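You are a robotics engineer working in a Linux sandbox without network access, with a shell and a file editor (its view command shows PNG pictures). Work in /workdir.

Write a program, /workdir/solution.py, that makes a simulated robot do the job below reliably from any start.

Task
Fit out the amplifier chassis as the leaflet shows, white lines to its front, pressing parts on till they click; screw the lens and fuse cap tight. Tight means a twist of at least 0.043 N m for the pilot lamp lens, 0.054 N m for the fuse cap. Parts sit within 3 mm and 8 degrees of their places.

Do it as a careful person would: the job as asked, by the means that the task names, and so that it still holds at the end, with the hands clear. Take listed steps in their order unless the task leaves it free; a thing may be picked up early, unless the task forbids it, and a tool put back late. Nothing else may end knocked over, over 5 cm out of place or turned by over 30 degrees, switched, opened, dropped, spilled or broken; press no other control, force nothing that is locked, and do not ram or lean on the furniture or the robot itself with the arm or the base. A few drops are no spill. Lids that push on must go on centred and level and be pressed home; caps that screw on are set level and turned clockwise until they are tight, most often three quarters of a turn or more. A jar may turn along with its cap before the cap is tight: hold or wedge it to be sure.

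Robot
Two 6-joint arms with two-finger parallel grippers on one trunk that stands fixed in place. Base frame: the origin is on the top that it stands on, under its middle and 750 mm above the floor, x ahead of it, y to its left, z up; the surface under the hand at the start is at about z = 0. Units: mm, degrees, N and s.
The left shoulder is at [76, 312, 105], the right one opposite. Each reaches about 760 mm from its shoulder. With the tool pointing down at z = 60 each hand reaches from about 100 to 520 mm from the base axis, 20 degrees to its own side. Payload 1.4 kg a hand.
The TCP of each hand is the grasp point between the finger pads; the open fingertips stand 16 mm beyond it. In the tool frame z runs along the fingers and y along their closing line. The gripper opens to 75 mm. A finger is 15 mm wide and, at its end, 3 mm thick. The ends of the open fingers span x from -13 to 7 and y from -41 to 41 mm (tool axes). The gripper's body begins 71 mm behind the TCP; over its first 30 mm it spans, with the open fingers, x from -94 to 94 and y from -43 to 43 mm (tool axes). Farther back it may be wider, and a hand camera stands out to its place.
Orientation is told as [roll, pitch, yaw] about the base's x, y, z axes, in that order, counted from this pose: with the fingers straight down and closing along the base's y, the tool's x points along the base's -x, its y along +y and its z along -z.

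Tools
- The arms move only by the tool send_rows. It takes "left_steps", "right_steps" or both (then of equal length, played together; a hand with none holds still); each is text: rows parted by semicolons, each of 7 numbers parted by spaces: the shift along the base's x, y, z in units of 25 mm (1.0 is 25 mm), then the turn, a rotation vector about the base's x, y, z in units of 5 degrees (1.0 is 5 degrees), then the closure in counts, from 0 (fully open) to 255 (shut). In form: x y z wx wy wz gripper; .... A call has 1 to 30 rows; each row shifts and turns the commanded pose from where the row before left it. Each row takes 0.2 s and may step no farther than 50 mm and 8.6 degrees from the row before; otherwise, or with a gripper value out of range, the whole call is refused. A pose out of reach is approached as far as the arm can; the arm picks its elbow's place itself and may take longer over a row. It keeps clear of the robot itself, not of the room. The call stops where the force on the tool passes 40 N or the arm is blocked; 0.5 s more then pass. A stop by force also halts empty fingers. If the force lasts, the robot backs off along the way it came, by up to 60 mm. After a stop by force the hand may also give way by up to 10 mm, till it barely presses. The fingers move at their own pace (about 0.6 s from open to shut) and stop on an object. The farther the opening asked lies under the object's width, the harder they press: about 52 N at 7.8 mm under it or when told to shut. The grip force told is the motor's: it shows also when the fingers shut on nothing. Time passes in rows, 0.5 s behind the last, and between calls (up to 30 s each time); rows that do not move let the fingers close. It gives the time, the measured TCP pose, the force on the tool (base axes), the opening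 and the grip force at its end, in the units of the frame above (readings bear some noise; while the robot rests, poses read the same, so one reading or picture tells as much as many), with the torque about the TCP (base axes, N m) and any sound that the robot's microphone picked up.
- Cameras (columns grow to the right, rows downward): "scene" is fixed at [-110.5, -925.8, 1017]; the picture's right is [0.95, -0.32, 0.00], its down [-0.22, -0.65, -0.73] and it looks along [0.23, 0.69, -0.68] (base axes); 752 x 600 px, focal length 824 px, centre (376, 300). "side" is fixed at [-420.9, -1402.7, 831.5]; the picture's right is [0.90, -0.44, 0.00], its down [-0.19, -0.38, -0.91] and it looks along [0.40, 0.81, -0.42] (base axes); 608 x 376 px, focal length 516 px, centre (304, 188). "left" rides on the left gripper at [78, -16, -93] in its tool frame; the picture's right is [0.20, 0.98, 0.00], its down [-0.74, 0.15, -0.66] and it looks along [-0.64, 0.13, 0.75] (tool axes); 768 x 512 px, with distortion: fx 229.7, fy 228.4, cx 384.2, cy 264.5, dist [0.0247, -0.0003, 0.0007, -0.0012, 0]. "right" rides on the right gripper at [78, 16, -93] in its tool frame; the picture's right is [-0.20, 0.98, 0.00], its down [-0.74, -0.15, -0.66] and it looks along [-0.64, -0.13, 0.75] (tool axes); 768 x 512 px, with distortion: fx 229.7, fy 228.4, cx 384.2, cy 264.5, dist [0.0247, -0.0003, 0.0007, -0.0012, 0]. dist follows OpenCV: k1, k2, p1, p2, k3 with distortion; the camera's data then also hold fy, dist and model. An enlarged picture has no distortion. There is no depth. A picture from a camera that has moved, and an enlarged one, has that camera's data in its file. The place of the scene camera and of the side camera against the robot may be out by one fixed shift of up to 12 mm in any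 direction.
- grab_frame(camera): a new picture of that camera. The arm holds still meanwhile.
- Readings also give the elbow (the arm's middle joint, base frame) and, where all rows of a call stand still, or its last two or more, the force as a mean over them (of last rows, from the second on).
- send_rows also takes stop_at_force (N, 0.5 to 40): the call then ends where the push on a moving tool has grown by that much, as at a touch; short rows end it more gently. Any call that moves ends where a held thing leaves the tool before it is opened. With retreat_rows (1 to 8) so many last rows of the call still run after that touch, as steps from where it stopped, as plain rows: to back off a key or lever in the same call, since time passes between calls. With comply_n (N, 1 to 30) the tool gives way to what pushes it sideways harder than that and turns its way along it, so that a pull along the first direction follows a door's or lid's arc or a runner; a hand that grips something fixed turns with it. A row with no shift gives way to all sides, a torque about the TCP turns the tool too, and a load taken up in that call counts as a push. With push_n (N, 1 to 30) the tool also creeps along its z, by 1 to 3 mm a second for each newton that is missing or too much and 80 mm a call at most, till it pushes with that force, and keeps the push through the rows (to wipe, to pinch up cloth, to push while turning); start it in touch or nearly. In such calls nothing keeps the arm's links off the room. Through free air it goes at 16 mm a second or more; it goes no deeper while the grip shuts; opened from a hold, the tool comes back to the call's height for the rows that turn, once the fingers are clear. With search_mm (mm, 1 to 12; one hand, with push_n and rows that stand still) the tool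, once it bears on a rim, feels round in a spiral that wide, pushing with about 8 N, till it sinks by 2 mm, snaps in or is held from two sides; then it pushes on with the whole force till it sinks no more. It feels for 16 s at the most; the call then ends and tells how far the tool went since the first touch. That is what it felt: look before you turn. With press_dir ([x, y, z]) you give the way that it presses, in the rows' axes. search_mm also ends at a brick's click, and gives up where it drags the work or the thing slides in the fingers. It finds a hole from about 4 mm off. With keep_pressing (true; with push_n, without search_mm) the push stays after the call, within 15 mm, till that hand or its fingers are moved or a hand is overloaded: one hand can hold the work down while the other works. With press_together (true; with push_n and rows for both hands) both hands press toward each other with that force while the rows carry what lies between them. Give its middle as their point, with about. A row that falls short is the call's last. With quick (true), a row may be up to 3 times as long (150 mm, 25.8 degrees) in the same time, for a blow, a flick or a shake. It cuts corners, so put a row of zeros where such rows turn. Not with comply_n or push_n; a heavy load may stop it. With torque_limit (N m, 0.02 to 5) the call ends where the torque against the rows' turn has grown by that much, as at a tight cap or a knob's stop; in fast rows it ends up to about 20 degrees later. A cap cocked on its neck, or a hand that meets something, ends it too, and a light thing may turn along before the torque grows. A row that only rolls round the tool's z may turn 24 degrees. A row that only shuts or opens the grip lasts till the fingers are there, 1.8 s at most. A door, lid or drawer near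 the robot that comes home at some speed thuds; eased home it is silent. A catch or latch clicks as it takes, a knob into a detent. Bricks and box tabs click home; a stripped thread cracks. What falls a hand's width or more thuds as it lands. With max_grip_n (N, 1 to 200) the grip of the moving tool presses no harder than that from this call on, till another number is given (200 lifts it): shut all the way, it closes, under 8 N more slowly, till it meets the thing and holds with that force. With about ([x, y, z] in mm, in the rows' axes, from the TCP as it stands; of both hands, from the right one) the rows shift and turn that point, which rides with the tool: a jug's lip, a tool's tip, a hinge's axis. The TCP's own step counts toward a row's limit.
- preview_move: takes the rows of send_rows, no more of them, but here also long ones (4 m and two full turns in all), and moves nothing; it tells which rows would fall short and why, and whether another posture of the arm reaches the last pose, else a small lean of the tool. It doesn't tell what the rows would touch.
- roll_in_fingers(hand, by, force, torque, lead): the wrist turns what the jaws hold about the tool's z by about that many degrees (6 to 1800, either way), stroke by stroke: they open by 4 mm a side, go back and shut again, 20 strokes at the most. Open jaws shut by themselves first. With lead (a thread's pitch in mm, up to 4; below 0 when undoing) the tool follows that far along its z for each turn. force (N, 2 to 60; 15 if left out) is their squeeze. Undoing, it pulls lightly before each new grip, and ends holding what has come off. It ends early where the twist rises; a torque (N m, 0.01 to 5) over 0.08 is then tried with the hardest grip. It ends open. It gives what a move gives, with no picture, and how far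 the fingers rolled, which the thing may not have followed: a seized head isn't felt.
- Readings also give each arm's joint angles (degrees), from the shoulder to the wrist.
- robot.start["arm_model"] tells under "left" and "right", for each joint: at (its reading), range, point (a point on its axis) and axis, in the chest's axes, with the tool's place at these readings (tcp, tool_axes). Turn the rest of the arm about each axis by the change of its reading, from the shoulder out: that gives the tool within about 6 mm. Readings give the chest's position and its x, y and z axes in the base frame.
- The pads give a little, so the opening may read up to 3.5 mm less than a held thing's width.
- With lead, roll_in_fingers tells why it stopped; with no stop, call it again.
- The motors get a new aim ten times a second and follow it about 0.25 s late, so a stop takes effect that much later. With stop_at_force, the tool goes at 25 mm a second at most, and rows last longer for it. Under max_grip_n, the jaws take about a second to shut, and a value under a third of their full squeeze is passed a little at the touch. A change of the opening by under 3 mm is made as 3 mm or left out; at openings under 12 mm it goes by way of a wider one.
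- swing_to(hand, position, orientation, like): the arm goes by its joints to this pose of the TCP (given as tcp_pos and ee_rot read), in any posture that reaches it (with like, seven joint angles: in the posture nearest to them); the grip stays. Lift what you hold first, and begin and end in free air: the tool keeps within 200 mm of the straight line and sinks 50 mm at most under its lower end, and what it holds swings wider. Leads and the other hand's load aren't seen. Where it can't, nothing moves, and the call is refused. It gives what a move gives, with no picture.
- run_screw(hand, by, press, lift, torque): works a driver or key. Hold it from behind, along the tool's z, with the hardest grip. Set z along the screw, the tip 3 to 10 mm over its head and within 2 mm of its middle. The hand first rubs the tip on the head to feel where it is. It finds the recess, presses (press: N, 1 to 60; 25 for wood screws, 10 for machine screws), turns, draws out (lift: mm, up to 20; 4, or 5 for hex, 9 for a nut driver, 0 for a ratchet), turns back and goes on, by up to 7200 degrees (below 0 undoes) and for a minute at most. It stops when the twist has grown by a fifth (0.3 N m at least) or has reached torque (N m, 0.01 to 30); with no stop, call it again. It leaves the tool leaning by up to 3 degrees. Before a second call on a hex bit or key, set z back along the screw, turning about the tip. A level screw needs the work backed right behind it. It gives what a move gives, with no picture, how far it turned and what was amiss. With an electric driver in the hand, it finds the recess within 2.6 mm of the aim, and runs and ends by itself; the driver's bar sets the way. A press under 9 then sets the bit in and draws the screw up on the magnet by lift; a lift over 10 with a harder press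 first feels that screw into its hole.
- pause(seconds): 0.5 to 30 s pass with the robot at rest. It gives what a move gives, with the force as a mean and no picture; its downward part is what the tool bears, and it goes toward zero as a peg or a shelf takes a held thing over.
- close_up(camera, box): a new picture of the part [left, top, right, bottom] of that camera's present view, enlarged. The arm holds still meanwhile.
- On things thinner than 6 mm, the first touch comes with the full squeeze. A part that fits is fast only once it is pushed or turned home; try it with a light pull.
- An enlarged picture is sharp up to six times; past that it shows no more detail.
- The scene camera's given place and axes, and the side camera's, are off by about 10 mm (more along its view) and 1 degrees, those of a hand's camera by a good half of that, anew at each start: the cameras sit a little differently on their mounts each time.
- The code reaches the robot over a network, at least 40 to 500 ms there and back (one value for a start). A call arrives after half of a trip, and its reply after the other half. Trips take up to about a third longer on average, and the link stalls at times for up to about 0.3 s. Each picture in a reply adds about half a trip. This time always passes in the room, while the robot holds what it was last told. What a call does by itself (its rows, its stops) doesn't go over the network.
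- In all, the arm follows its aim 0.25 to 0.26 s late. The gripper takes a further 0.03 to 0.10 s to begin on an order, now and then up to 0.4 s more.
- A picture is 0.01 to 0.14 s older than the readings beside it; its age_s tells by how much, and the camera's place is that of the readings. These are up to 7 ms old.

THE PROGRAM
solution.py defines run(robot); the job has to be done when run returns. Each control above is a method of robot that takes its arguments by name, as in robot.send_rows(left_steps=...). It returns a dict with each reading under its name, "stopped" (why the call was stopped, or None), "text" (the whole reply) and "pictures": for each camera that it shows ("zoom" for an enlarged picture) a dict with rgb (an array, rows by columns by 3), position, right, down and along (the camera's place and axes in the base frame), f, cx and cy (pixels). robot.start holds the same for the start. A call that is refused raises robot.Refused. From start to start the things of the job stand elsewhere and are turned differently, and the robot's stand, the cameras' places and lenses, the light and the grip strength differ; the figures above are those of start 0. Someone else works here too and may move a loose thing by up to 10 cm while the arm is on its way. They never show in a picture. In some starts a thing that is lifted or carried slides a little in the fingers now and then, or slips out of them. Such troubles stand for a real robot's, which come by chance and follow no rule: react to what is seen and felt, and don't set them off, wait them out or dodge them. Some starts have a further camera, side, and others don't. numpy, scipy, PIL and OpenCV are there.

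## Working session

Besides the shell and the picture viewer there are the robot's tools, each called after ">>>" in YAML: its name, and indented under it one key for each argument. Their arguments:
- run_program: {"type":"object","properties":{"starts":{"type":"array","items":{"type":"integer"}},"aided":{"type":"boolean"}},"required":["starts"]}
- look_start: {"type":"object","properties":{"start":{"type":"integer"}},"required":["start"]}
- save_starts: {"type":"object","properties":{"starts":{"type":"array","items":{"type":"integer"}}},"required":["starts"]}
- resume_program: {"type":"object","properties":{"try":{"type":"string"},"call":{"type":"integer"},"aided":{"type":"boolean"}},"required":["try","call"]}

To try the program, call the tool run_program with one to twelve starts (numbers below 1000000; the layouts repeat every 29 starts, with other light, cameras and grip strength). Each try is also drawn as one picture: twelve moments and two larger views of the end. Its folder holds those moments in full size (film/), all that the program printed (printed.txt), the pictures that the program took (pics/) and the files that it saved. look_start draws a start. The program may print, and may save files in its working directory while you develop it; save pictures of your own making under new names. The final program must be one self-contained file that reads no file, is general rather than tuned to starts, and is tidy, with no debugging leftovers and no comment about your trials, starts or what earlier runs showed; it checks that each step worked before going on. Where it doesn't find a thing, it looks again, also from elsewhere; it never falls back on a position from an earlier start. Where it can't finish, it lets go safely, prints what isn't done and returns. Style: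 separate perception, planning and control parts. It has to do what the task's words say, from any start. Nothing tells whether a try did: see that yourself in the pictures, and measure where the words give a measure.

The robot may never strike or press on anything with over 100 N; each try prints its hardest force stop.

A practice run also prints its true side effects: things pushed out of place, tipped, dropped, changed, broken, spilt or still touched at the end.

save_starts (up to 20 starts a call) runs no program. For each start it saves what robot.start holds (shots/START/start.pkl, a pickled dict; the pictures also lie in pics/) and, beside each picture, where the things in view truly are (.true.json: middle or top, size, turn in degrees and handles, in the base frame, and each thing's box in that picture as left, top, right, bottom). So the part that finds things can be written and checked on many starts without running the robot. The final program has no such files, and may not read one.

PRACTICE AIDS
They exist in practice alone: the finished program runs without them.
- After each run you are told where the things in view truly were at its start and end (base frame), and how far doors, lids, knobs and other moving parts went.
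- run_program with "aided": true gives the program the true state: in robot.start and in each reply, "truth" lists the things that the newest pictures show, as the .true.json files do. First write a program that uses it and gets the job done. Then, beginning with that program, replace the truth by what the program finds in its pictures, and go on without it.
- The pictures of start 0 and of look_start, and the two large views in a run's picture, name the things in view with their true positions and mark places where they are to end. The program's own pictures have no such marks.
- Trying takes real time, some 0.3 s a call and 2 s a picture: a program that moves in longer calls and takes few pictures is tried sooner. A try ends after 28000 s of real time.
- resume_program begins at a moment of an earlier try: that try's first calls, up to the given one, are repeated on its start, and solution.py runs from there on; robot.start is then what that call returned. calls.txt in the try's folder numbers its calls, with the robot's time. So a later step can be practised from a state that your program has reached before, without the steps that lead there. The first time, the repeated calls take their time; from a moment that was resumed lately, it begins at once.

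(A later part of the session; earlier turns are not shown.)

```bash
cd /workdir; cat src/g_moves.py
```

```text
# ======================================================================================
# Planning: the next move for a part. It goes to its seat if one hold suits both ends. Else it
# is stood upright where a hand can take it from above, or first laid down where that can be done.
# All costs are in the same units, of which one more move costs MOVE.
# ======================================================================================

MOVE = 12.0
ROLL = 9.0  # how far a part may roll when it is laid down
PROMISING = 10.0  # the cost up to which a nudge is better than a cramped grip
SPINS = np.arange(0, 360, 15)
TURNS = np.array([pose(rot(EZ * angle)) for angle in SPINS])
SUMS = (np.arange(len(SPINS))[:, None] + np.arange(len(SPINS))) % len(SPINS)


def grips_at(spin, lean, height, deep, aside):
    """Poses of the tool in a part's frame: it leans from the part's axis, and the axis at this
    height passes so deep beyond the TCP and so far aside from it."""
    grips = np.tile(np.eye(4), (len(spin), 1, 1))
    grips[:, :3, :3] = Rotation.from_euler("ZY", np.column_stack([spin, lean]), degrees=True).as_matrix() @ TOOL_DOWN
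    grips[:, :3, 3] = np.outer(height, EZ) + np.einsum("nij,nj->ni", grips[:, :3, :3], np.column_stack([1 + 0 * deep, aside, -deep]))
    return grips


def end_grips_at(spin, lean, height, deep, aside):
    """Like grips_at, but the fingers close along the axis, one way round or the other by the sign of lean."""
    grips = np.tile(np.eye(4), (len(spin), 1, 1))
    grips[:, :3, :3] = Rotation.from_euler("ZX", np.column_stack([spin, np.where(lean > 0, 90, -90)]), degrees=True).as_matrix()
    grips[:, :3, 3] = np.outer(height, EZ) + np.einsum("nij,nj->ni", grips[:, :3, :3], np.column_stack([1 + aside, 0 * deep, -deep]))
    return grips


def on_fingertips(lean, facing, place):
    """Poses of the tool, leaning about x and y and facing round z, with the lowest point of its closed fingertips at a place."""
    tools = np.tile(np.eye(4), (len(place), 1, 1))
    turns = Rotation.from_rotvec(lean @ [EX, EY], degrees=True) * Rotation.from_rotvec(np.outer(facing, EZ), degrees=True)
    tools[:, :3, :3] = turns.as_matrix() @ TOOL_DOWN
    tips = np.array([(x, y, 16.0) for x in (-8, 7) for y in (-3, 3)]) @ tools[:, :3, :3].transpose(0, 2, 1)
    low = np.exp(-2 * (tips[..., 2:] - tips[..., 2:].min(1, keepdims=True)))
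    tools[:, :3, 3] = place - (tips * low).sum(1) / low.sum(1)
    return tools


class Holds:
    """Ways to hold a kind of part, short of a turn round its axis.

    For each: the tool's pose in the part's frame, how far it leans from the axis, the gap, the width
    that the fingers have to pass, and a cost, which is infinite if the pads would not bear."""

    def __init__(self, kind, grips):
        heights = np.arange(0.25, kind.length, 0.5)
        x, _, z = np.einsum("nji,nhj->inh", grips[:, :3, :3], np.outer(heights, EZ) - grips[:, None, :3, 3])
        radii, nearby = (kind.girth(heights) * ((z < 16 + spare) & (x < 7 + spare) & (x > finger_edge(z) - spare)) for spare in (0, 4.0))
        touched = (radii > radii.max(1, keepdims=True) - 0.5) & (radii > 0)
        count = np.maximum(touched.sum(1), 1)
        deep = np.where(touched, z, 16).min(1)
        endwise = np.abs(grips[:, 2, 1]) > 0.7
        self.grips, self.gaps = grips, np.where(endwise, kind.length, 2 * radii.max(1))
        self.widths = np.where(endwise, kind.length, 2 * kind.radius)
        self.leans = np.round(np.degrees(np.arccos(np.clip(-grips[:, 2, 2], -1, 1))))
        self.costs = 60 / np.minimum(count, 50) + 5 * (self.gaps < 1.4 * kind.radius) + 4 * (2 * nearby.max(1) > self.gaps + 1)
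        self.costs += (self.leans > 30) * (np.abs(touched @ heights / count - kind.length / 2) / 25 + 0.15 * np.maximum(deep - 6, 0))
        self.costs[(count < 8) | (z.min(1) < -48) | (deep > 13.2) | (np.where(touched, z, -99).max(1) < 4)] = np.inf
        self.costs[endwise] = 20 / np.maximum(np.min([7 - x, x - finger_edge(z), 16 - z], 0)[endwise, 0], 0.1)


@functools.lru_cache(maxsize=None)
def usual_grips(kind):
    rows = []
    for lean in [0] + [sign * lean for lean in (12, 25, 40, 50, 57, 66, 78, 90, 105, 120, 135) for sign in (1, -1)]:
        step = 7.0 if kind.length > 35 else 3.0 if abs(lean) > 30 else 1.5
        rows += [(0, lean, height, deep, 0) for height in np.arange(kind.length - 2, 2, -step) for deep in (11, 6.5)[:1 + (abs(lean) > 30)]]
    grips = grips_at(*np.array(rows).T)
    return grips[np.isfinite(Holds(kind, grips).costs)]


def way_back(kind, grip):
    """How far the tool has to draw back from a grip for its fingertips to be well off the part."""
    if angle_between(grip[:3, 2], -EZ) > 30:
        return 38.0
    return kind.length - grip[2, 3] + 16 + 8


class Move:
    """An arm takes a part with the tool at grip, in the part's frame, and brings it to the pose place.

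    With a stroke, the closed fingertips only nudge the part, by going through these shifts."""

    def __init__(self, cost, arm=None, part=None, grip=None, gap=0.0, opening=0.0, place=None, stroke=None):
        self.cost, self.arm, self.part, self.grip, self.stroke = cost, arm, part, grip, stroke
        self.gap, self.opening, self.place, self.seated = gap, opening, place, False

    def tool_at_end(self, held):
        """The tool's pose that brings the part to its place, if the part has the pose held in the tool frame."""
        R = self.place[:3, :3]
        if not (self.seated and self.part.kind.line):
            comes = (self.place @ self.grip @ held)[:3, :3]
            R = align(comes[:, 2], R[:, 2]) @ comes
        return pose(R, self.place[:3, 3]) @ inv(held)


def cheapest(moves):
    return min(moves, key=lambda move: move.cost, default=Move(np.inf))


class Planner:
    """Plans for one part and its seat. rooms holds what each arm has to keep clear of.

    whim spreads the costs at random, so that a move that has failed need not be chosen again."""

    def __init__(self, rooms, ground, part, seat, whim, spare=12.0):
        self.rooms, self.ground, self.part, self.seat, self.kind = rooms, ground, part, seat, part.kind
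        self.spare, self.whim = spare, whim
        self.holds, self.takes = Holds(part.kind, usual_grips(part.kind)), {}
        straight = np.flatnonzero(self.holds.leans <= (0 if seat.lead else 12 if seat.pressed else 25 if part.tilt < 30 else 66))
        self.fits = {arm: self._fits(arm, straight) for arm in rooms}
        self.least_fit = min(fit.min(initial=3 * MOVE) for _, fit in self.fits.values())

    def room_for_hand(self, arm, tools, width):
        """For poses of the open hand: how far the joints keep from their limits, and the hand from the room."""
        joints, room = arm.model.rough_joints(tools), self.rooms[arm]
        margin = arm.kinematics.margin(joints)
        groups = hand_groups(round(width + self.spare * (width > 0)), round(width - 1), arm.kinematics.sign_of_side)
        clear = np.full(margin.shape, -99.0)
        clear[margin > 0] = room.least_distance(tools[margin > 0], groups, 6.0)
        T, points = tools[clear > -3], arm.kinematics.wrist_points(joints[clear > -3])
        wrist = room.distances((points @ T[:, :3, :3].transpose(0, 2, 1) + T[:, None, :3, 3]).reshape(-1, 3)).min(1).reshape(-1, 4)
        clear[clear > -3] = np.minimum(clear[clear > -3], wrist.min(1) - LINK_RADIUS - 6)
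        return margin, clear

    @staticmethod
    def _strain_of(arm, tools, margin, clear):
        stretch = np.maximum(np.linalg.norm(tools[:, :2, 3] - arm.foot[:2], axis=1) - 380, 0)
        ease = 0.25 * np.maximum(13 - margin, 0) + (stretch / 60) ** 2 + np.maximum(stretch - 160, 0) / 5
        return 3 / (np.abs(clear) + 0.7) - 0.45 + ease + np.arccos(np.clip(-tools[:, 2, 2], -1, 1))

    def _strain(self, arm, tools, width, among):
        """The cost of having the open hand at each of these poses; infinite where it cannot be."""
        tools, strain = tools[among], np.full(among.shape, np.inf)
        margin, clear = self.room_for_hand(arm, tools, width)
        strain[among] = np.where((margin > 5) & (clear > 0.7), self._strain_of(arm, tools, margin, clear), np.inf)
        return strain

    def _table(self, arm, T, chosen, rise=25.0):
        """The costs of the chosen holds (rows) at each turn (columns) on the part at a pose.

        The hand also has to rise from there and to draw back along its fingers."""
        tools, width = T @ TURNS @ self.holds.grips[chosen, None], self.holds.widths[chosen].max(initial=0)
        back, raised = tools.copy(), tools.copy()
        back[..., 3] -= tools[..., 2] * np.array([way_back(self.kind, grip) for grip in self.holds.grips[chosen]])[:, None, None]
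        raised[..., 2, 3] += rise
        margin = np.minimum(*[arm.kinematics.margin(arm.model.rough_joints(poses)) for poses in (back, raised)])
        table = self._strain(arm, tools, width, margin > 4) + 0.2 * np.maximum(9 - margin, 0)
        return table + 0.3 * self._strain(arm, back, width, np.isfinite(table)) + self.whim * RANDOM.random(table.shape)

    def _fits(self, arm, chosen):
        """The holds with which an arm can seat the part, and their costs."""
        seat = self.seat
        table = self._table(arm, seat.pose(seat.home), chosen, seat.clear + 7 - seat.home)
        table += (self.holds.costs + self.holds.leans / 8)[chosen, None]
        if seat.lead:
            beside = [[np.roll(np.isfinite(table), way * step, 1) for step in range(1, 17)] for way in (1, -1)]
            sweep = 15 * np.cumprod(beside, 1).sum((0, 1))
            table += np.where(sweep < 60, np.inf, 1200 / np.maximum(sweep, 1) - 5)
        elif self.kind.pins[0] and self.kind.line:
            table += 1.5 * (np.abs(wrap(SPINS - 180)) > 50)
        best = np.argsort(table.min(1))[:10]
        best = best[np.isfinite(table[best].min(1))]
        return chosen[best], table[best]

    def _misgivings(self, arm, tools):
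        """The cost of poses that are like those in which an arm has failed to get the part."""
        costs = np.zeros(tools.shape[:-2])
        for T in [T for name, T in self.part.failures if name == arm.name]:
            apart = np.linalg.norm(tools[..., :3, 3] - T[:3, 3], axis=-1) / 30
            turned_away = np.linalg.norm(tools[..., :3, :3] - T[:3, :3], axis=(-2, -1))
            costs += 5 * np.exp(-apart ** 2 - turned_away ** 2)
        return costs

    def _takes(self, arm):
        """The costs of all holds on the part where it is."""
        if arm not in self.takes:
            table = self._table(arm, self.part.T, np.arange(len(self.holds.costs))) + self.holds.costs[:, None]
            self.takes[arm] = table + self._misgivings(arm, self.part.T @ TURNS @ self.holds.grips[:, None])
        return self.takes[arm]

    def take_only_by(self, offers):
        """Lets the part be taken by these (arm, grip, cost) alone."""
        first = len(self.holds.grips)
        self.holds = Holds(self.kind, np.array([*self.holds.grips] + [grip for _, grip, _ in offers]))
        self.takes = {arm: np.full((len(self.holds.grips), len(SPINS)), np.inf) for arm in self.rooms}
        for row, (arm, _, cost) in enumerate(offers, first):
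            self.takes[arm][row, 0] = cost
        return self

    def reach_in(self, endwise):
        """For a part that none of the usual holds can get at: seeks the clearest grips between and beside them,
        or those from end to end."""
        length = self.kind.length
        grips_for, width, heights = (end_grips_at, length, [length / 2] * 2) if endwise else (grips_at, 2 * self.kind.radius, (2, length - 2))
        low, high = vec(-180, -135, heights[0], 8, -4), vec(180, 135, heights[1], 13, 4)
        offers = []
        for arm in self.rooms if width + self.spare <= OPEN else ():
            guesses = RANDOM.uniform(low, high, (1500 if endwise else 12000, 5))
            for step in range(7):
                grips = grips_for(*guesses.T)
                tools = self.part.T @ grips
                margin, clear = self.room_for_hand(arm, tools, width)
                back = np.minimum(*self.room_for_hand(arm, tools @ pose(p=-30 * EZ), width)) if step else margin
                costs = -3 * np.minimum(np.minimum(clear, margin - 6), back - 3) + self._misgivings(arm, tools)
                costs += Holds(self.kind, grips).costs if step else 0
                best = np.argsort(costs)[:40 if step else 150]
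                found = [(arm, grips[i], costs[i] + 18) for i in best[:6] if clear[i] > -0.5 and min(margin[i], back[i]) > 0]
                spread = RANDOM.normal(size=(500, 5)) * (8, 8, 4, 1.5, 1.5) * 0.7 ** step
                guesses = np.concatenate([guesses[best], np.clip(guesses[RANDOM.choice(best, 500)] + spread, low, high)])
            offers += found
        return self.take_only_by(offers)

    def _move(self, arm, chosen, table, T, future):
        """The best move to the pose T, or to a turn of it, with the future costs of each turn."""
        if not len(chosen):
            return Move(np.inf)
        total = self._takes(arm)[chosen, :, None] + table[:, SUMS] + future
        row, spin, turn = np.unravel_index(total.argmin(), total.shape)
        hold = chosen[row]
        return Move(total.min(), arm, self.part, TURNS[spin] @ self.holds.grips[hold], self.holds.gaps[hold],
                    self.holds.widths[hold] + self.spare, T @ TURNS[turn])

    def _best_takes(self, arm, count):
        """The cheapest holds on the part where it is, of as many different leans as may be."""
        costs, leans = self._takes(arm).min(1), self.holds.leans
        rank = costs + 0.5 * np.sum((leans == leans[:, None]) & (costs < costs[:, None]), 1)
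        best = np.argsort(rank)[:count]
        return best[np.isfinite(costs[best])]

    def to_seat(self):
        if self.part.line_hidden:
            return Move(np.inf)
        turns = np.where(SPINS == 0, 0.0, np.inf if self.kind.line else 0.0)
        move = cheapest(self._move(arm, *self.fits[arm], self.seat.pose(self.seat.home), turns) for arm in self.rooms)
        move.seated = True
        return move

    def _onward(self, spot):
        """For the part upright at a spot, at each turn: the cost of getting it to its seat from there."""
        costs = np.full(len(SPINS), self.least_fit + 2 * MOVE + norm(spot - self.seat.place) / 25)
        for arm, (chosen, fit) in self.fits.items():
            if len(chosen):
                table = self._table(arm, pose(p=spot), chosen)
                costs = np.minimum(costs, (fit[:, :, None] + table[:, SUMS]).min((0, 1)))
        if not self.kind.line:
            return np.full(len(SPINS), MOVE + costs.min())
        return MOVE + ndimage.gaussian_filter1d(costs, 1 if self.part.line_seen else 2.5, mode="wrap")

    def _spots(self, arm, size, count, along=0 * EX):
        """Free, flat places of this radius in an arm's reach, drawn out both ways along a vector.

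        The best come first, each with a cost."""
        spots = np.stack(np.meshgrid(np.arange(-170, 131, 15.0), np.arange(-500, 521, 15.0), [0.0]), -1).reshape(-1, 3)
        spots[:, 2] = self.ground.under(spots)
        ends = [0 * along, along, -along] if along.any() else [along]
        around = self.ground.under(spots[:, None] + np.array([end + (size + 4) * level(a) for end in ends for a in range(0, 360, 30)]))
        spots = spots[np.all(around == spots[:, 2:], 1) & np.isin(spots[:, 2], (0, MAT_TOP, CHASSIS_TOP))]
        out = np.linalg.norm(spots - arm.foot, axis=1)
        spots = spots[(out > 150) & (out < 480)]
        room = self.rooms[arm]
        beside = np.array([s.T[2, 3] + s.half[2] for s in room.solids]) > spots[:, 2:] + 1
        free = np.min([np.where(beside, room.distances(spots + end + 12 * EZ), np.inf).min(1) for end in ends], 0) - size
        costs = 0.05 * np.maximum(35 - free, 0) + 1.2 * (spots[:, 2] == 0) + 4 * (spots[:, 2] == CHASSIS_TOP)
        costs += np.linalg.norm(spots - self.part.middle, axis=1) / 250 + np.linalg.norm(spots - self.seat.place, axis=1) / 400
        picked = []
        for i in np.argsort(costs)[free[np.argsort(costs)] > 9]:
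            if len(picked) < count and all(norm(spots[i] - spot) > 40 for spot, _ in picked):
                picked.append((spots[i], costs[i]))
        return picked

    def upright(self):
        best = Move(np.inf)
        for arm in self.rooms:
            chosen = self._best_takes(arm, 28)
            least = self._takes(arm).min() + MOVE + self.least_fit
            for spot, cost in self._spots(arm, self.kind.radius, 50) if len(chosen) else []:
                if np.isfinite(best.cost) and cost + least > best.cost - 0.8:
                    break
                table = self._table(arm, pose(p=spot), chosen)
                if np.isfinite(table).any():
                    best = cheapest([best, self._move(arm, chosen, table, pose(p=spot), self._onward(spot) + cost)])
        return best

    def _raisings(self, arm):
        """The holds with which an arm can best stand the part up, and the costs of that."""
        holds = self.holds
        leaning = np.flatnonzero((holds.leans >= 50) & (holds.leans <= 57))
        leaning = leaning[np.argsort(holds.costs[leaning])][:24]
        costs = [self._table(arm, pose(p=spot), leaning).min(1) + cost for spot, cost in self._spots(arm, self.kind.radius, 20)]
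        costs = np.min(costs, 0, initial=2 * MOVE) + holds.costs[leaning]
        best = np.argsort(costs)[:8]
        return leaning[best], costs[best]

    def laid_down(self):
        """The best move that leaves the part lying in a new way, so that an arm can stand it up even if it rolls."""
        kind, best = self.kind, Move(np.inf)
        raisings = {arm: self._raisings(arm) for arm in self.rooms}
        for arm, angle in itertools.product(self.rooms, range(0, 360, 30)):
            chosen, along = self._best_takes(arm, 12), level(angle) * (kind.length - kind.radius) / 2
            for spot, cost in self._spots(arm, kind.radius + ROLL / 2, 12, along) if len(chosen) else []:
                axis = unit(level(angle) - kind.droop * EZ)
                T = placed(kind, spot - self.ground.gap(kind, spot[None], axis[None])[0] * EZ, axis, EZ).T
                if any(pose_gap(T, was)[0] < 30 and angle_between(along, was[:3, 2]) < 25 for was in self.part.history + [self.part.T]):
                    continue
                move = self._move(arm, chosen, self._table(arm, T, chosen), T, 2.5 * MOVE + cost)
                if move.cost < best.cost - 2:
                    rolled = [shifted(T, aside * level(angle + 90)) for aside in (-ROLL, ROLL)]
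                    move.cost += min([2 * MOVE] + [max((self._table(raiser, at, holds).min(1) + costs).min() for at in rolled)
                                                   for raiser, (holds, costs) in raisings.items()])
                    best = cheapest([best, move])
        return best

    def _room_to_grip(self, T):
        """How well the open hand keeps clear in the clearest few of the usual holds on the part at a pose."""
        tools = T @ TURNS @ self.holds.grips[:, None]
        found = [self.room_for_hand(arm, tools, 2 * self.kind.radius) for arm in self.rooms]
        return np.sort([np.minimum(margin - 8, clear) for margin, clear in found], None)[-12:].mean()

    def _way_to_room(self, way):
        """How far the lying part had best go along a way, and a cost, which is under zero if a hand can get at it there."""
        part, room = self.part, next(iter(self.rooms.values()))
        beside = np.array([s.T[2, 3] + s.half[2] for s in room.solids]) > part.middle[2] - self.kind.radius / 2
        balls, shifts, options = part.balls(), (0, 5, 10, 17, 25, 35, 46), [(np.inf, 0)]
        gaps = [(room.distances(balls[:, :3] + far * way)[:, beside].min(1) - balls[:, 3]).min() for far in shifts]
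        for far, gap in zip(shifts[1:], gaps[1:]):
            if gap < min(gaps[0], 0) - 1.5 or options[-1][0] < -9:
                break
            fall = max(self.ground.gap(self.kind, part.middle[None] + far * way, part.axis[None])[0], 0)
            again = any(norm(part.middle + far * way - was) < 6 for was in part.nudged_from)
            options.append((far / 8 + 15 * again - 5 * min(self._room_to_grip(shifted(part.T, far * way - fall * EZ)), 3.5), far))
        return min(options)

    def _strokes(self, way, far):
        """Strokes along a way, over the lying part or from behind it.

        For each: where it starts, how far it bears down, how far it is to go in touch with the part,
        how much of that the part follows, and a cost."""
        part, length = self.part, self.kind.length
        lengthwise, low = abs(way @ part.axis) > 0.7, -0.4 * self.kind.radius * EZ
        if lengthwise:
            yield part.middle - (length / 2 + 10) * way + low, 0.0, far + 2, 1.0, 2.0
        for share in (0.08, 0.3, 0.55, 0.8, 0.9):
            at, radius, aside = part.at(share * length), float(self.kind.girth(share * length)), abs(share - 0.55)
            if radius > 0.7 * self.kind.radius and lengthwise:
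                yield at + radius * EZ, 4.5, far + 8, 0.75, 5 + 12 * aside
            elif radius > 0.7 * self.kind.radius:
                yield at + radius * EZ, 4.5, min(2 * far, 1.2 * radius + 4) + 8, 0.4, 12 * aside
            if not lengthwise:
                yield at - (radius + 10) * way + low, 0.0, far + 2, 1 - aside, 3 + 12 * aside

    def _try_strokes(self, arm, tools, reaches, way, bear):
        """For strokes from these poses: their strain, by how much they lack room, and how far they go in touch."""
        def ahead(far):
            poses = tools.copy()
            poses[:, :3, 3] += np.outer(far, way)
            return poses

        body, fingers = Room(self.part.solids()), hand_groups(0, 0, arm.kinematics.sign_of_side)
        stations = (tools @ pose(p=-38 * EZ), tools, ahead(reaches / 2), ahead(reaches))
        margin, clear = np.min([self.room_for_hand(arm, poses, 0) for poses in stations], 0)
        apart = body.least_distance(tools, fingers, 25.0)
        strain, spare = self._strain_of(arm, tools, margin, np.maximum(clear, 1.5)), np.minimum(margin - 5, clear + 0.5)
        if bear:
            return strain, np.maximum(-np.minimum(spare, apart + 5), 0), reaches
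        sunk = -body.least_distance(ahead(apart + 5), fingers, 25.0)
        lack = np.maximum(-np.min([spare, apart - 1.5, sunk - 3.3], 0), 0)
        return strain + 0.1 * np.maximum(7 - apart, 0), lack, reaches - apart - 5 + sunk

    def _nudge(self, arm, way, start, bear, wanted, follows):
        """The best way for an arm to make a stroke, or as much of it as there is room for.

        A guess holds the tool's lean and heading, where the stroke starts and how far along the way it ends."""
        scatter = vec(12, 12, 20, *[4 * (bear == 0)] * 3, wanted / 2)
        guesses = RANDOM.uniform(vec(-50, -50, -180, *start, 0), vec(50, 50, 180, *start, 12), (1000, 7))
        for step in range(25):
            tools, offsets = on_fingertips(guesses[:, :2], guesses[:, 2], guesses[:, 3:6]), guesses[:, 3:6] - start
            reaches = guesses[:, 6] - offsets @ way
            strain, lack, touch = self._try_strokes(arm, tools, reaches, way, bear)
            costs = 1.5 * strain + 20 * np.abs(1 - touch / wanted) + 0.02 * np.sum(np.cross(offsets, way) ** 2, 1)
            costs += self._misgivings(arm, tools) + self.whim * RANDOM.random(len(tools))
            best = np.argsort(costs + (3 + 4 * lack) * lack + 2 * np.clip(8 - touch, 0, None))[:30]
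            found = [i for i in best if lack[i] < 0.3 and follows * touch[i] > 4]
            if lack.min() > max(8 - step, 1) or found and costs[found[0]] < 3 + step / 2:
                break
            jolts = RANDOM.normal(size=(400, 7)) * scatter * RANDOM.uniform(0.05, 1, (400, 1)) * (RANDOM.random((400, 7)) < 0.6)
            guesses = np.concatenate([guesses[best], guesses[RANDOM.choice(best, 400)] + jolts])
        if not found:
            return Move(np.inf)
        i, down, end = found[0], -bear * EZ, (reaches[found[0]] + 3) * way
        stroke = [3 * EZ, down, down, down, end + down, end + down, end + 10 * EZ] if bear else [0 * EZ, end, end, end, 0 * EZ]
        return Move(costs[i], arm, self.part, inv(self.part.T) @ tools[i], place=shifted(self.part.T, follows * touch[i] * way), stroke=stroke)

    def _frees(self, move):
        """Whether a hand can at least just get at the part where a move leaves it."""
        planner = Planner(self.rooms, self.ground, Part(self.kind, move.place), self.seat, 0.0).reach_in(False)
        return any(np.isfinite(table).any() for table in planner.takes.values())

    def _nudges(self, limit):
        """For each way that a lying part may go, the best stroke of the closed fingertips, if it costs less than a limit."""
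        part = self.part
        for angle in (90, -90, 0, 180) if part.tilt > 70 and len(part.nudged_from) < 7 else ():
            way, best = level(heading(part.axis) + angle), Move(limit)
            future, far = self._way_to_room(way)
            for (*stroke, cost), arm in itertools.product(sorted(self._strokes(way, far), key=lambda s: s[-1]), self.rooms):
                if future + cost + 3 < best.cost:
                    move = self._nudge(arm, way, *stroke)
                    move.cost += future + cost
                    best = cheapest([best, move])
            if best.arm:
                yield best

    def nudged_free(self):
        """The best nudge toward where a hand can well get at the part."""
        return cheapest(self._nudges(PROMISING))

    def nudged_anyhow(self):
        """The best nudge that is left, if may be to where a hand can just get at the part."""
        moves = list(self._nudges(np.inf))
        return cheapest([move for move in moves if self._frees(move)] or moves)


def next_move(planners, steps=(Planner.to_seat, Planner.upright, Planner.laid_down)):
    """The best move of the first sort that any of these planners finds."""
    for step in steps:
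        move = cheapest(step(planner) for planner in planners)
        if np.isfinite(move.cost):
            return move
    return None
```

```bash
cd /workdir; cat src/h_arm.py src/i_cell.py
```

```text
# ======================================================================================
# Control: one arm. Its joints are soft, so it is told poses through its model, and presses
# by aiming beyond what it touches.
# ======================================================================================


class Setback(Exception):
    """A step did not go as it should."""


class GiveUp(Exception):
    """The job cannot go on."""


def closure_for(gap):
    return int(np.clip(round(255 * (1 - gap / OPEN)), 0, 255))


class Arm:
    BENCH_GUESS = vec(260.0, 120.0, 0.0)

    def __init__(self, robot, name):
        self.robot, self.name = robot, name
        self.kinematics = Kinematics(robot.start["arm_model"][name], robot.start["chest position"])
        self.model = ArmModel(self.kinematics, self.BENCH_GUESS)
        self.rest_posture = vec(50.0 * self.kinematics.sign_of_side, -28.0, 108.0, 80.0, 0.0, 0.0)
        self.closure, self.play, self.q, self.clicked = 0, 0.0, None, False
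        self.part, self.held, self.held_gap = None, None, 0.0
        self._note(robot.start)
        self.aim = self.read

    def _note(self, reply):
        self.reply = reply
        self.read = pose_from_reading(reply[f"{self.name}_tcp_pos"], reply[f"{self.name}_ee_rot"])
        q = self.kinematics.inverse(self.read)
        self._note_swing(self.kinematics.from_reading(reply[f"{self.name}_joint angles"]) if np.isnan(q).any() else q)
        self.gap = reply[f"{self.name}_finger_gap"]
        self.clicked |= bool(re.search(r"heard:.*(snap|click)", reply["text"]))
        if self.part:
            self.part.T = self.tool @ self.held

    def _note_swing(self, q):
        if self.q is not None:
            self.play = float(np.clip(self.play + (q[0] - self.q[0]) / 0.15, -1, 1))
        self.q = q

    @property
    def tool(self):
        """Where the tool truly is."""
        return self.model.tool(self.q, self.play)

    @property
    def aimed(self):
        """Where the tool would truly be if it touched nothing."""
        q = self.kinematics.inverse(self.aim)
        return self.tool if np.isnan(q).any() else self.model.tool(q, self.play)

    @property
    def foot(self):
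        return self.model.on_bench(self.kinematics.base * (1, 1, 0))

    @property
    def load(self):
        """The held part as balls in the tool frame."""
        return Part(self.part.kind, self.held).balls() if self.part else None

    def solids(self, q=None):
        """The arm as an obstacle for the other one, with the room that the robot keeps round it."""
        (shoulder, elbow, wrist, root), T = self.model.chain(self.q if q is None else q)
        return [post(shoulder + 60 * EZ, 85), rod(shoulder, elbow, 80), rod(elbow, wrist, 80), rod(wrist, root, 80),
                Solid(T @ pose(p=(5, 0, -110)), (140, 100, 90)), Solid(T @ pose(p=(-35, 0, -12)), (75, 80, 48))]

    def stand_solids(self):
        """The arm's own foot, and the mast that stands between the arms."""
        x, y, _ = self.foot
        mast = self.model.on_bench(vec(-20, 0, 0)) * (1, 1, 0)
        return [block((x - 52, x + 52, y - 118, y + 118), 35.0), post(vec(x, y, 130), 58), post(mast + 700 * EZ, 86)]

    def reaches(self, T, margin=-2.0):
        return self.kinematics.margin(self.model.joints(T, self.play)) > margin

    def posture(self, T):
        if not self.reaches(T):
            raise Setback(f"a pose is out of the {self.name} arm's reach")
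        return self.model.joints(T, self.play)

    def _row(self, A, B):
        step = np.concatenate([(B[:3, 3] - A[:3, 3]) / 25.0, rotvec(B[:3, :3] @ A[:3, :3].T) / 5.0])
        return " ".join(f"{v:.4f}" for v in step) + f" {self.closure}"

    def _send(self, aims, **options):
        """Steps through these aims, given as the motors read them; gives why it has not got there, if so."""
        for first in range(0, len(aims), 30):
            poses = [self.aim] + aims[first:first + 30]
            rows = "; ".join(self._row(A, B) for A, B in zip(poses, poses[1:]))
            try:
                self._note(self.robot.send_rows(**{f"{self.name}_steps": rows}, **options))
            except self.robot.Refused as refusal:
                raise Setback(f"a move was refused: {refusal}")
            stopped = self.reply["stopped"]
            self.aim = self.read if stopped else poses[-1]
            if self.part and (stopped or self.gap < 0.5 * self.held_gap):
                self._note(self.robot.pause(seconds=0.5))
                if self.gap < 0.5 * self.held_gap:
                    raise Setback(f"the {self.part.kind.name} has left the fingers")
            if stopped or "out of reach" in self.reply["text"]:
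                return stopped or "a pose is out of its reach"
        return None

    def _send_all(self, aims, **options):
        stopped = self._send(aims, **options)
        if stopped:
            raise Setback(f"the {self.name} arm was stopped: {stopped}")

    def follow(self, path, stride=42.0):
        """Goes through a path of postures in free air, slowing down at its corners."""
        aims, self.aim = [], self.read
        for a, b in zip(path, path[1:]):
            fine = [self.kinematics.forward(q) for q in np.linspace(a, b, 17)]
            gaps = np.array([pose_gap(A, B) for A, B in zip(fine, fine[1:])]).max(0) * 16
            count = math.ceil(max(gaps[0] / stride, gaps[1] / 8.2, 0.01))
            pace = np.concatenate([[0.35], np.ones(count - 1), [0.45, 0.2]])
            aims += [self.kinematics.forward(a + (b - a) * share) for share in np.cumsum(pace) / pace.sum()]
            self._note_swing(b)
        self._send_all(aims)
        if pose_gap(self.read, self.aim)[0] > 22:
            raise Setback(f"the {self.name} arm is held up")

    def _pressing(self, q, force):
        """The joints to aim for, so that the held part's foot, stopped at a posture, presses straight down."""
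        return np.clip(self.kinematics.pressing(q, self.held[:3, 3], force), self.kinematics.low + 1, self.kinematics.high - 1)

    def _aims(self, poses, stride, force=0.0):
        """The aims along straight lines through true poses, at most a stride apart."""
        aims = [self.aim]
        for q in map(self.posture, poses):
            A, B = aims[-1], self.kinematics.forward(self._pressing(q, force) if force else q)
            distance, angle = pose_gap(A, B)
            count = math.ceil(max(distance / stride, angle / 8.4, 0.01))
            aims += [blend(A, B, (i + 1) / count) for i in range(count)]
        return aims[1:]

    def glide(self, *poses, stride=8.0):
        self._send_all(self._aims(poses, stride))

    def rub(self, poses, force):
        """Draws the held part's foot over a surface with this force, or more where the arm is stiff,
        and ends bearing on it a little harder."""
        q, forward = self.posture(poses[-1]), self.kinematics.forward
        give = max(forward(q)[2, 3] - forward(self._pressing(q, 1.0))[2, 3], 0.7)
        self._send_all(self._aims(poses, 9.0, force * max(1, 2 / give)) + [forward(self._pressing(q, max(5, 7 / give)))])

    def close_in(self, T, last=8.0):
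        """Goes straight to a pose, and makes up for its lag before the last stretch; gives whether nothing held it up."""
        near = blend(T, self.tool, min(last / (pose_gap(T, self.tool)[0] + 1e-6), 0.6))
        for goal, within in ((near, 12.0), (T, 6.0)):
            self.aim = self.read
            self.glide(goal)
            if pose_gap(self.tool, goal)[0] > within:
                return False
        self.settle(T, 1.6, 2)
        return pose_gap(self.tool, T)[0] < 4

    def twist(self, poses, torque):
        """Turns through true poses; gives whether this much torque has stopped it."""
        stopped = self._send(self._aims(poses, 12.0), torque_limit=torque)
        if stopped and "torque" not in stopped:
            raise Setback(f"the {self.name} arm was stopped: {stopped}")
        return bool(stopped)

    def settle(self, T, within=0.8, tries=3):
        """Corrects what the soft joints leave over; only for use in free air."""
        for _ in range(tries):
            if max(pose_gap(self.tool, T)) < within:
                break
            self.aim = self.read
            self.glide(T, stride=6.0)

    def press(self, q, force):
        """Presses the held part's foot straight down on what has stopped it at a posture; False if it is cut short."""
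        start = self.kinematics.inverse(self.aim)
        goal = self._pressing(q, force)
        count = math.ceil(np.abs(goal - start).max() / 0.8 + 0.01)
        return not self._send([self.kinematics.forward(step) for step in np.linspace(start, goal, count + 1)[1:]])

    def set_gap(self, gap, force=200):
        self.closure = closure_for(gap)
        self._send([self.aim], max_grip_n=force)

    def grip(self, part, force):
        """Closes the fingers on a part, which comes to lie midway between them."""
        self.set_gap(0, force)
        held = Part(part.kind, inv(self.tool) @ part.T)
        if abs(held.axis[1]) > 0.7:
            touch, R = held.middle, align(held.axis, held.axis * EY)
        else:
            touch, R = held.at((10 * EZ - held.at(0)) @ held.axis), align(held.axis, held.axis * (1, 0, 1))
        self.held = pose(R @ held.T[:3, :3], touch * (1, 0, 1) + R @ (held.at(0) - touch))
        self.part, self.held_gap = part, self.gap

    def release(self, gap, gently=False):
        """Opens the fingers; gently, they first let the part come to rest between them."""
        self.part = None
        if gently:
            self.set_gap(self.gap + 4.5)
        self.set_gap(gap)

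    def picture(self, box=None):
        """A picture from the hand's camera, or an enlarged part of it, with the lens's true pose."""
        if box is None:
            reply = self.robot.grab_frame(camera=self.name)
        else:
            reply = self.robot.close_up(camera=self.name, box=[int(round(b)) for b in box])
        view = View(reply["pictures"]["zoom" if box is not None else self.name])
        view.shot = Shot(self.q, self.play, inv(self.read) @ view.T)
        view.past_fingers = view.shot.lens[:3, :3].T @ vec(1.0, 0.0, 0.62)
        view.T, view.gap = self.model.camera(view.shot), self.gap
        return view


# ======================================================================================
# Control: both arms on the bench. Moves them clear of everything and looks for the parts.
# ======================================================================================

TIP_WINDOW = (256, 165, 512, 336)

# For each arm: where it looks to learn its errors (target, lean of the view, heading of the hand),
# where it then looks for parts, the area that this covers and the parts that are laid out there.
SIGHTS = {"left": [((0, 120, 59), (0, 0), None), ((-20, 280, 20), (0, 0), 70), ((0, 60, 59), (0, 0.3), -100),
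                   ((-30, 180, 59), (0.2, 0), -80)],
          "right": [((-20, -170, 59), (0, 0), None), ((-30, -150, 59), (0, -0.2), 130), ((-30, -190, 40), (0, 0), -20)]}
UNDER_TRAY = ((160, 435), (-1.3, -0.25))
LOOKS = {"left": [((-40, 290), (0, 0)), ((-40, 410), (0, 0)), ((0, 510), (0, -0.2)), ((60, 430), (0, 0)),
                  ((130, 460), (-0.2, -0.1)), ((130, 300), (-0.2, 0)), ((50, 290), (0, 0)), ((0, 360), (-0.5, 0)), UNDER_TRAY],
         "right": [((-105, -130), (-0.15, 0)), ((-80, -220), (0, 0)), ((-60, -310), (0, 0)), ((-60, -430), (0, 0)),
                   ((50, -450), (0, 0)), ((50, -370), (0, 0)), ((50, -270), (0, 0))]}
AREAS = {"left": [(-125, 190, 205, 550)], "right": [(-135, 125, -520, -205), (-135, -90, -205, -60)]}
LAID_OUT = {"left": [POWER, RECTIFIER, CAPACITOR, PREAMP], "right": [SHIELD, LENS, CAP, BLACK_KNOB, RED_KNOB]}
LEANS = ((0, 0), (-0.6, 0), (0, 0.5), (0, -0.5))


class Cell:
    """The two arms with what is known of the bench."""

    def __init__(self, robot):
        self.arms = [Arm(robot, "left"), Arm(robot, "right")]
        self.edges, self.ground = bench_edges(), Ground()
        self.parts, self.mirages, self.leaflet = [], [], None
        self.unseen = {"left": [block(AREAS["left"][0], 88.0)], "right": [block(AREAS["right"][0], 65.0)]}
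        self.last_seen = {kind: vec(*np.reshape(AREAS[side][0], (2, 2)).mean(1), 0) for side in AREAS for kind in LAID_OUT[side]}
        self.last_seen[FUSE], self.fuse = FUSE_STAND, Part(FUSE, pose(p=FUSE_STAND * (1, 1, 0) + MAT_TOP * EZ))

    def other(self, arm):
        return self.arms[1 - self.arms.index(arm)]

    def things(self, arm, without=None):
        """What stands on the bench round an arm."""
        solids = floors() + fixtures() + furniture() + [leaflet_solid(self.leaflet)] + arm.stand_solids()
        return solids + [solid for part in self.parts if part is not without for solid in part.solids()]

    def clearance(self, arm, gap=0.0):
        room = Room(self.things(arm, arm.part) + self.unseen[arm.name] + self.other(arm).solids())
        return Clearance(arm.model, room, max(gap, arm.gap), arm.load)

    def get_clear(self, arm):
        """Draws the hand straight away from whatever is close to it."""
        arm.aim = arm.read
        arm.glide(way_clear(self.clearance(arm), arm.q), stride=6.0)

    def travel(self, arm, goal, gap=None):
        """Takes an arm to a posture by a clear path, with its fingers going to a gap on the way."""
        clearance = self.clearance(arm, gap or 0.0)
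        for margin in (16.0, 10.0, 6.0):
            if clearance.of_arm(arm.q) < 2 or margin < 16:
                self.get_clear(arm)
            path = plan_path(clearance, arm.q, goal, margin)
            if path:
                arm.closure = arm.closure if gap is None else closure_for(gap)
                return arm.follow(path)
        raise Setback(f"the {arm.name} arm finds no clear path")

    def rest(self, arm):
        if np.abs(arm.q - arm.rest_posture).max() > 6:
            self.travel(arm, arm.rest_posture)

    def aim(self, arm, target, distance, lean=(0, 0), heading_wanted=None):
        """Brings the camera over a target, leaning toward the arm's foot as far as it has to; False if it cannot."""
        clearance, blocked = self.clearance(arm, OPEN), 0
        home = unit((arm.foot - target) * (1, 1, 0))
        for farther in (1.0, 1.12, 1.3):
            for inward in (0.0, 0.15, 0.3, -0.15, 0.5, 0.75, -0.3, 1.0, 1.4):
                eye = target + farther * distance * unit(vec(*lean, 1) + inward * home)
                posture = viewpoint(clearance, arm.q, eye, target, heading_wanted=heading_wanted)
                if posture is not None and blocked < 2:
                    try:
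                        self.travel(arm, posture, OPEN)
                        return True
                    except Setback:
                        blocked += 1
        return False

    def overview(self, arm):
        """A whole picture, placed by the bench's edges where it shows enough of them."""
        view = arm.picture()
        view.placed = locate_camera(arm.model, view.shot, view, self.edges, Room(self.things(arm)))
        return view

    def enlarged(self, arm, whole, target, zoom):
        half = vec(whole.width, whole.height) / (2 * zoom)
        middle = np.clip(whole.project(target), half, (whole.width, whole.height) - half)
        return arm.picture([*(middle - half), *(middle + half)])

    def scan_of(self, arm, whole, view, target, without=None):
        """Makes an enlarged picture ready, placed like the whole one that was taken with it."""
        view.T = whole.T @ inv(whole.shot.lens) @ view.shot.lens
        view.tool = view.T @ inv(arm.model.lens(view.shot))
        balls = hand_balls(round(view.gap), arm.kinematics.sign_of_side)
        view.hand = np.column_stack([apply(view.tool, balls[:, :3]), balls[:, 3]])
        return Scan(view, Room(self.things(arm, without)), norm(view.eye - target))

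    def look_at(self, arm, part):
        """A close picture of a part from where the arm is."""
        whole = self.overview(arm)
        if part is arm.part:
            part.T = arm.tool @ arm.held
        return self.scan_of(arm, whole, self.enlarged(arm, whole, part.middle, 2.5), part.middle, part)

    def look_again(self, arm, part):
        """Brings a resting part's pose up to date from where the arm is; False if it is not there."""
        return find_again(part, self.look_at(arm, part), self.ground, [other for other in self.parts if other is not part])

    def look_in_hand(self, arm):
        """Brings the held part's pose up to date; gives whether it has slid."""
        scan = self.look_at(arm, arm.part)
        arm.part.T = scan.view.tool @ arm.held
        slid = find_in_hand(arm.part, scan.view.tool, scan)
        arm.held = inv(scan.view.tool) @ arm.part.T
        return slid

    def look_for_line(self, arm, part):
        """Looks at a standing part from one side after another till its white line shows; gives whether it has."""
        for turn in (0, 90, 180, 270, 45, 135, 225, 315):
            side = level(heading(part.T[:3, 0]) + turn)
            if not part.line_seen and self.aim(arm, part.middle, 190, 0.7 * side[:2]):
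                self.look_again(arm, part)
        return part.line_seen

    def unfold(self):
        """Draws both hands in and up from where they start, before anything is known of the bench."""
        for arm in self.arms:
            arm.follow([arm.q, vec(arm.q[0], *arm.rest_posture[1:5], arm.q[5])])

    def find_bench(self, arm):
        side = arm.kinematics.sign_of_side
        for swing, shoulder, roll in ((-8, -20, 0), (-28, -15, -25), (-50, -3, -50), (10, -18, 10), (-35, -12, 20), (-58, 3, -30)):
            if side > 0 or swing < -40:
                arm.follow([arm.q, vec(side * swing, shoulder, 82 - shoulder, 83, 0, side * roll)])
                if self.overview(arm).placed:
                    return
        raise Setback("the chassis was not found")

    def survey(self, arm):
        """Lets an arm learn its errors, and finds the parts at its end of the bench."""
        self.find_bench(arm)
        tips, wholes, pictures, calibrated = [], [], [], False
        sights = [(vec(*target), 215, lean, facing) for target, lean, facing in SIGHTS[arm.name]]
        looks = [(vec(*target, 15), 238, lean, None) for target, lean in LOOKS[arm.name]]
        for number, (target, *how) in enumerate(sights + looks):
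            if not self.aim(arm, target, *how):
                continue
            whole = self.overview(arm)
            wholes += [whole] * whole.placed
            if self.leaflet is None and len(wholes) >= 3:
                self.leaflet = locate_leaflet(wholes)
            if number >= len(sights):
                pictures.append((whole, self.enlarged(arm, whole, target, 2.0), target))
            if not calibrated:
                tips = tips[-5:] + [arm.picture(TIP_WINDOW)]
                calibrated = len(tips) == 6 and locate_fingertips(arm.model, tips, arm.gap)
        if not calibrated:
            raise Setback(f"the {arm.name} camera does not show its fingertips")
        for whole, _, _ in pictures:
            place_again(arm.model, whole, self.edges, Room(self.things(arm)))
        scans = [self.scan_of(arm, *picture) for picture in pictures]
        self.parts += find_parts({kind: kind.count for kind in LAID_OUT[arm.name]}, AREAS[arm.name], scans, self.ground)
        self.notice_fuse(scans)
        self.unseen[arm.name] = []
        self.rest(arm)

    def notice_fuse(self, scans):
        """The fuse is too thin to be told at once from other things, but its stand is where it is to be expected."""
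        if self.missing()[FUSE] and is_in_stand(self.fuse) and find_in_place(self.fuse, scans):
            self.parts.append(self.fuse)

    def complete_survey(self, arm):
        """Looks from other sides for the parts that are still missing at an arm's end of the bench."""
        for kind in LAID_OUT[arm.name]:
            while self.missing()[kind] and self.search(kind, self.last_seen[kind], 190, LEANS[1:2]):
                pass
        if self.missing()[FUSE] and arm.name == "left":
            self.search(FUSE, FUSE_STAND, 0, LEANS[1:])

    def missing(self):
        return {kind: kind.count - sum(part.kind is kind for part in self.parts) for kind in KINDS}

    def search(self, kind, near, within=np.inf, leans=((0, 0),)):
        """Looks for a missing part in ever wider circles round a place; gives whether it was found."""
        missing = self.missing()[kind]
        for usual in leans:
            looks = [(spot, usual) for spot in [near[:2], *itertools.product((-170, -60, 40, 140), range(-550, 551, 110))]] + [UNDER_TRAY]
            for spot, lean in sorted(looks, key=lambda look: norm(near[:2] - look[0])):
                if norm(near[:2] - spot) <= within:
                    self.scour(vec(*spot, 0), lean)
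                if self.missing()[kind] < missing:
                    return True
        return False

    def find_missing(self, kind):
        """Searches the whole bench for a part. Mirages get a new chance only if it is nowhere else."""
        if self.mirages and self.search(kind, self.last_seen[kind]):
            return True
        self.mirages = []
        return self.search(kind, self.last_seen[kind], leans=LEANS)

    def forget_mirages(self):
        """Sets aside what has never shown clearly, and has more than once not been there."""
        for part in [part for part in self.parts if part.doubts >= 3 and part.likeness < CERTAIN]:
            self.parts.remove(part)
            self.mirages.append(part)

    def scour(self, spot, lean):
        """Looks round a spot for all the parts that are missing."""
        arm = min(self.arms, key=lambda arm: norm(arm.foot - spot))
        target = spot + (self.ground.under(spot) + 10) * EZ
        self.rest(self.other(arm))
        if not self.aim(arm, target, 235, lean):
            return
        whole = self.overview(arm)
        scan = self.scan_of(arm, whole, self.enlarged(arm, whole, target, 2.0), target)
        for balls in [part.balls() for part in self.parts + self.mirages] + [fixture_balls()]:
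            scan.cover(balls)
        self.notice_fuse([scan])
        x0, x1, y0, y1 = square(spot, 100)
        found = find_parts(self.missing(), [(x0, min(x1, 205), y0, y1)], [scan], self.ground, self.parts)
        self.parts += found
        for part in found:
            if part.likeness < CERTAIN and not self.confirms(arm, part):
                self.parts.remove(part)

    def confirms(self, arm, part):
        """Whether a part that has been seen from where the camera is shows from another side too."""
        seen_from, looks = unit(apply(arm.tool, CAMERA_AT) - part.middle), 0
        for lean in LEANS + (UNDER_TRAY[1],):
            if looks < 2 and angle_between(vec(*lean, 1), seen_from) > 14 and self.aim(arm, part.middle, 185, lean):
                if self.look_again(arm, part):
                    return True
                looks += 1
        return looks == 0

    def look_round_for(self, part):
        """Forgets a part that is not where it was thought to be, and looks for it near there."""
        self.parts.remove(part)
        self.last_seen[part.kind], known = part.middle, list(self.parts)
        self.search(part.kind, part.middle, 170)
        for found in [other for other in self.parts if other.kind is part.kind and other not in known][:1]:
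            found.history, found.failures, found.nudged_from = part.history, part.failures, part.nudged_from
            found.vouched = norm(found.middle - part.middle) < 4
            found.doubts = part.doubts + (not found.vouched)
```

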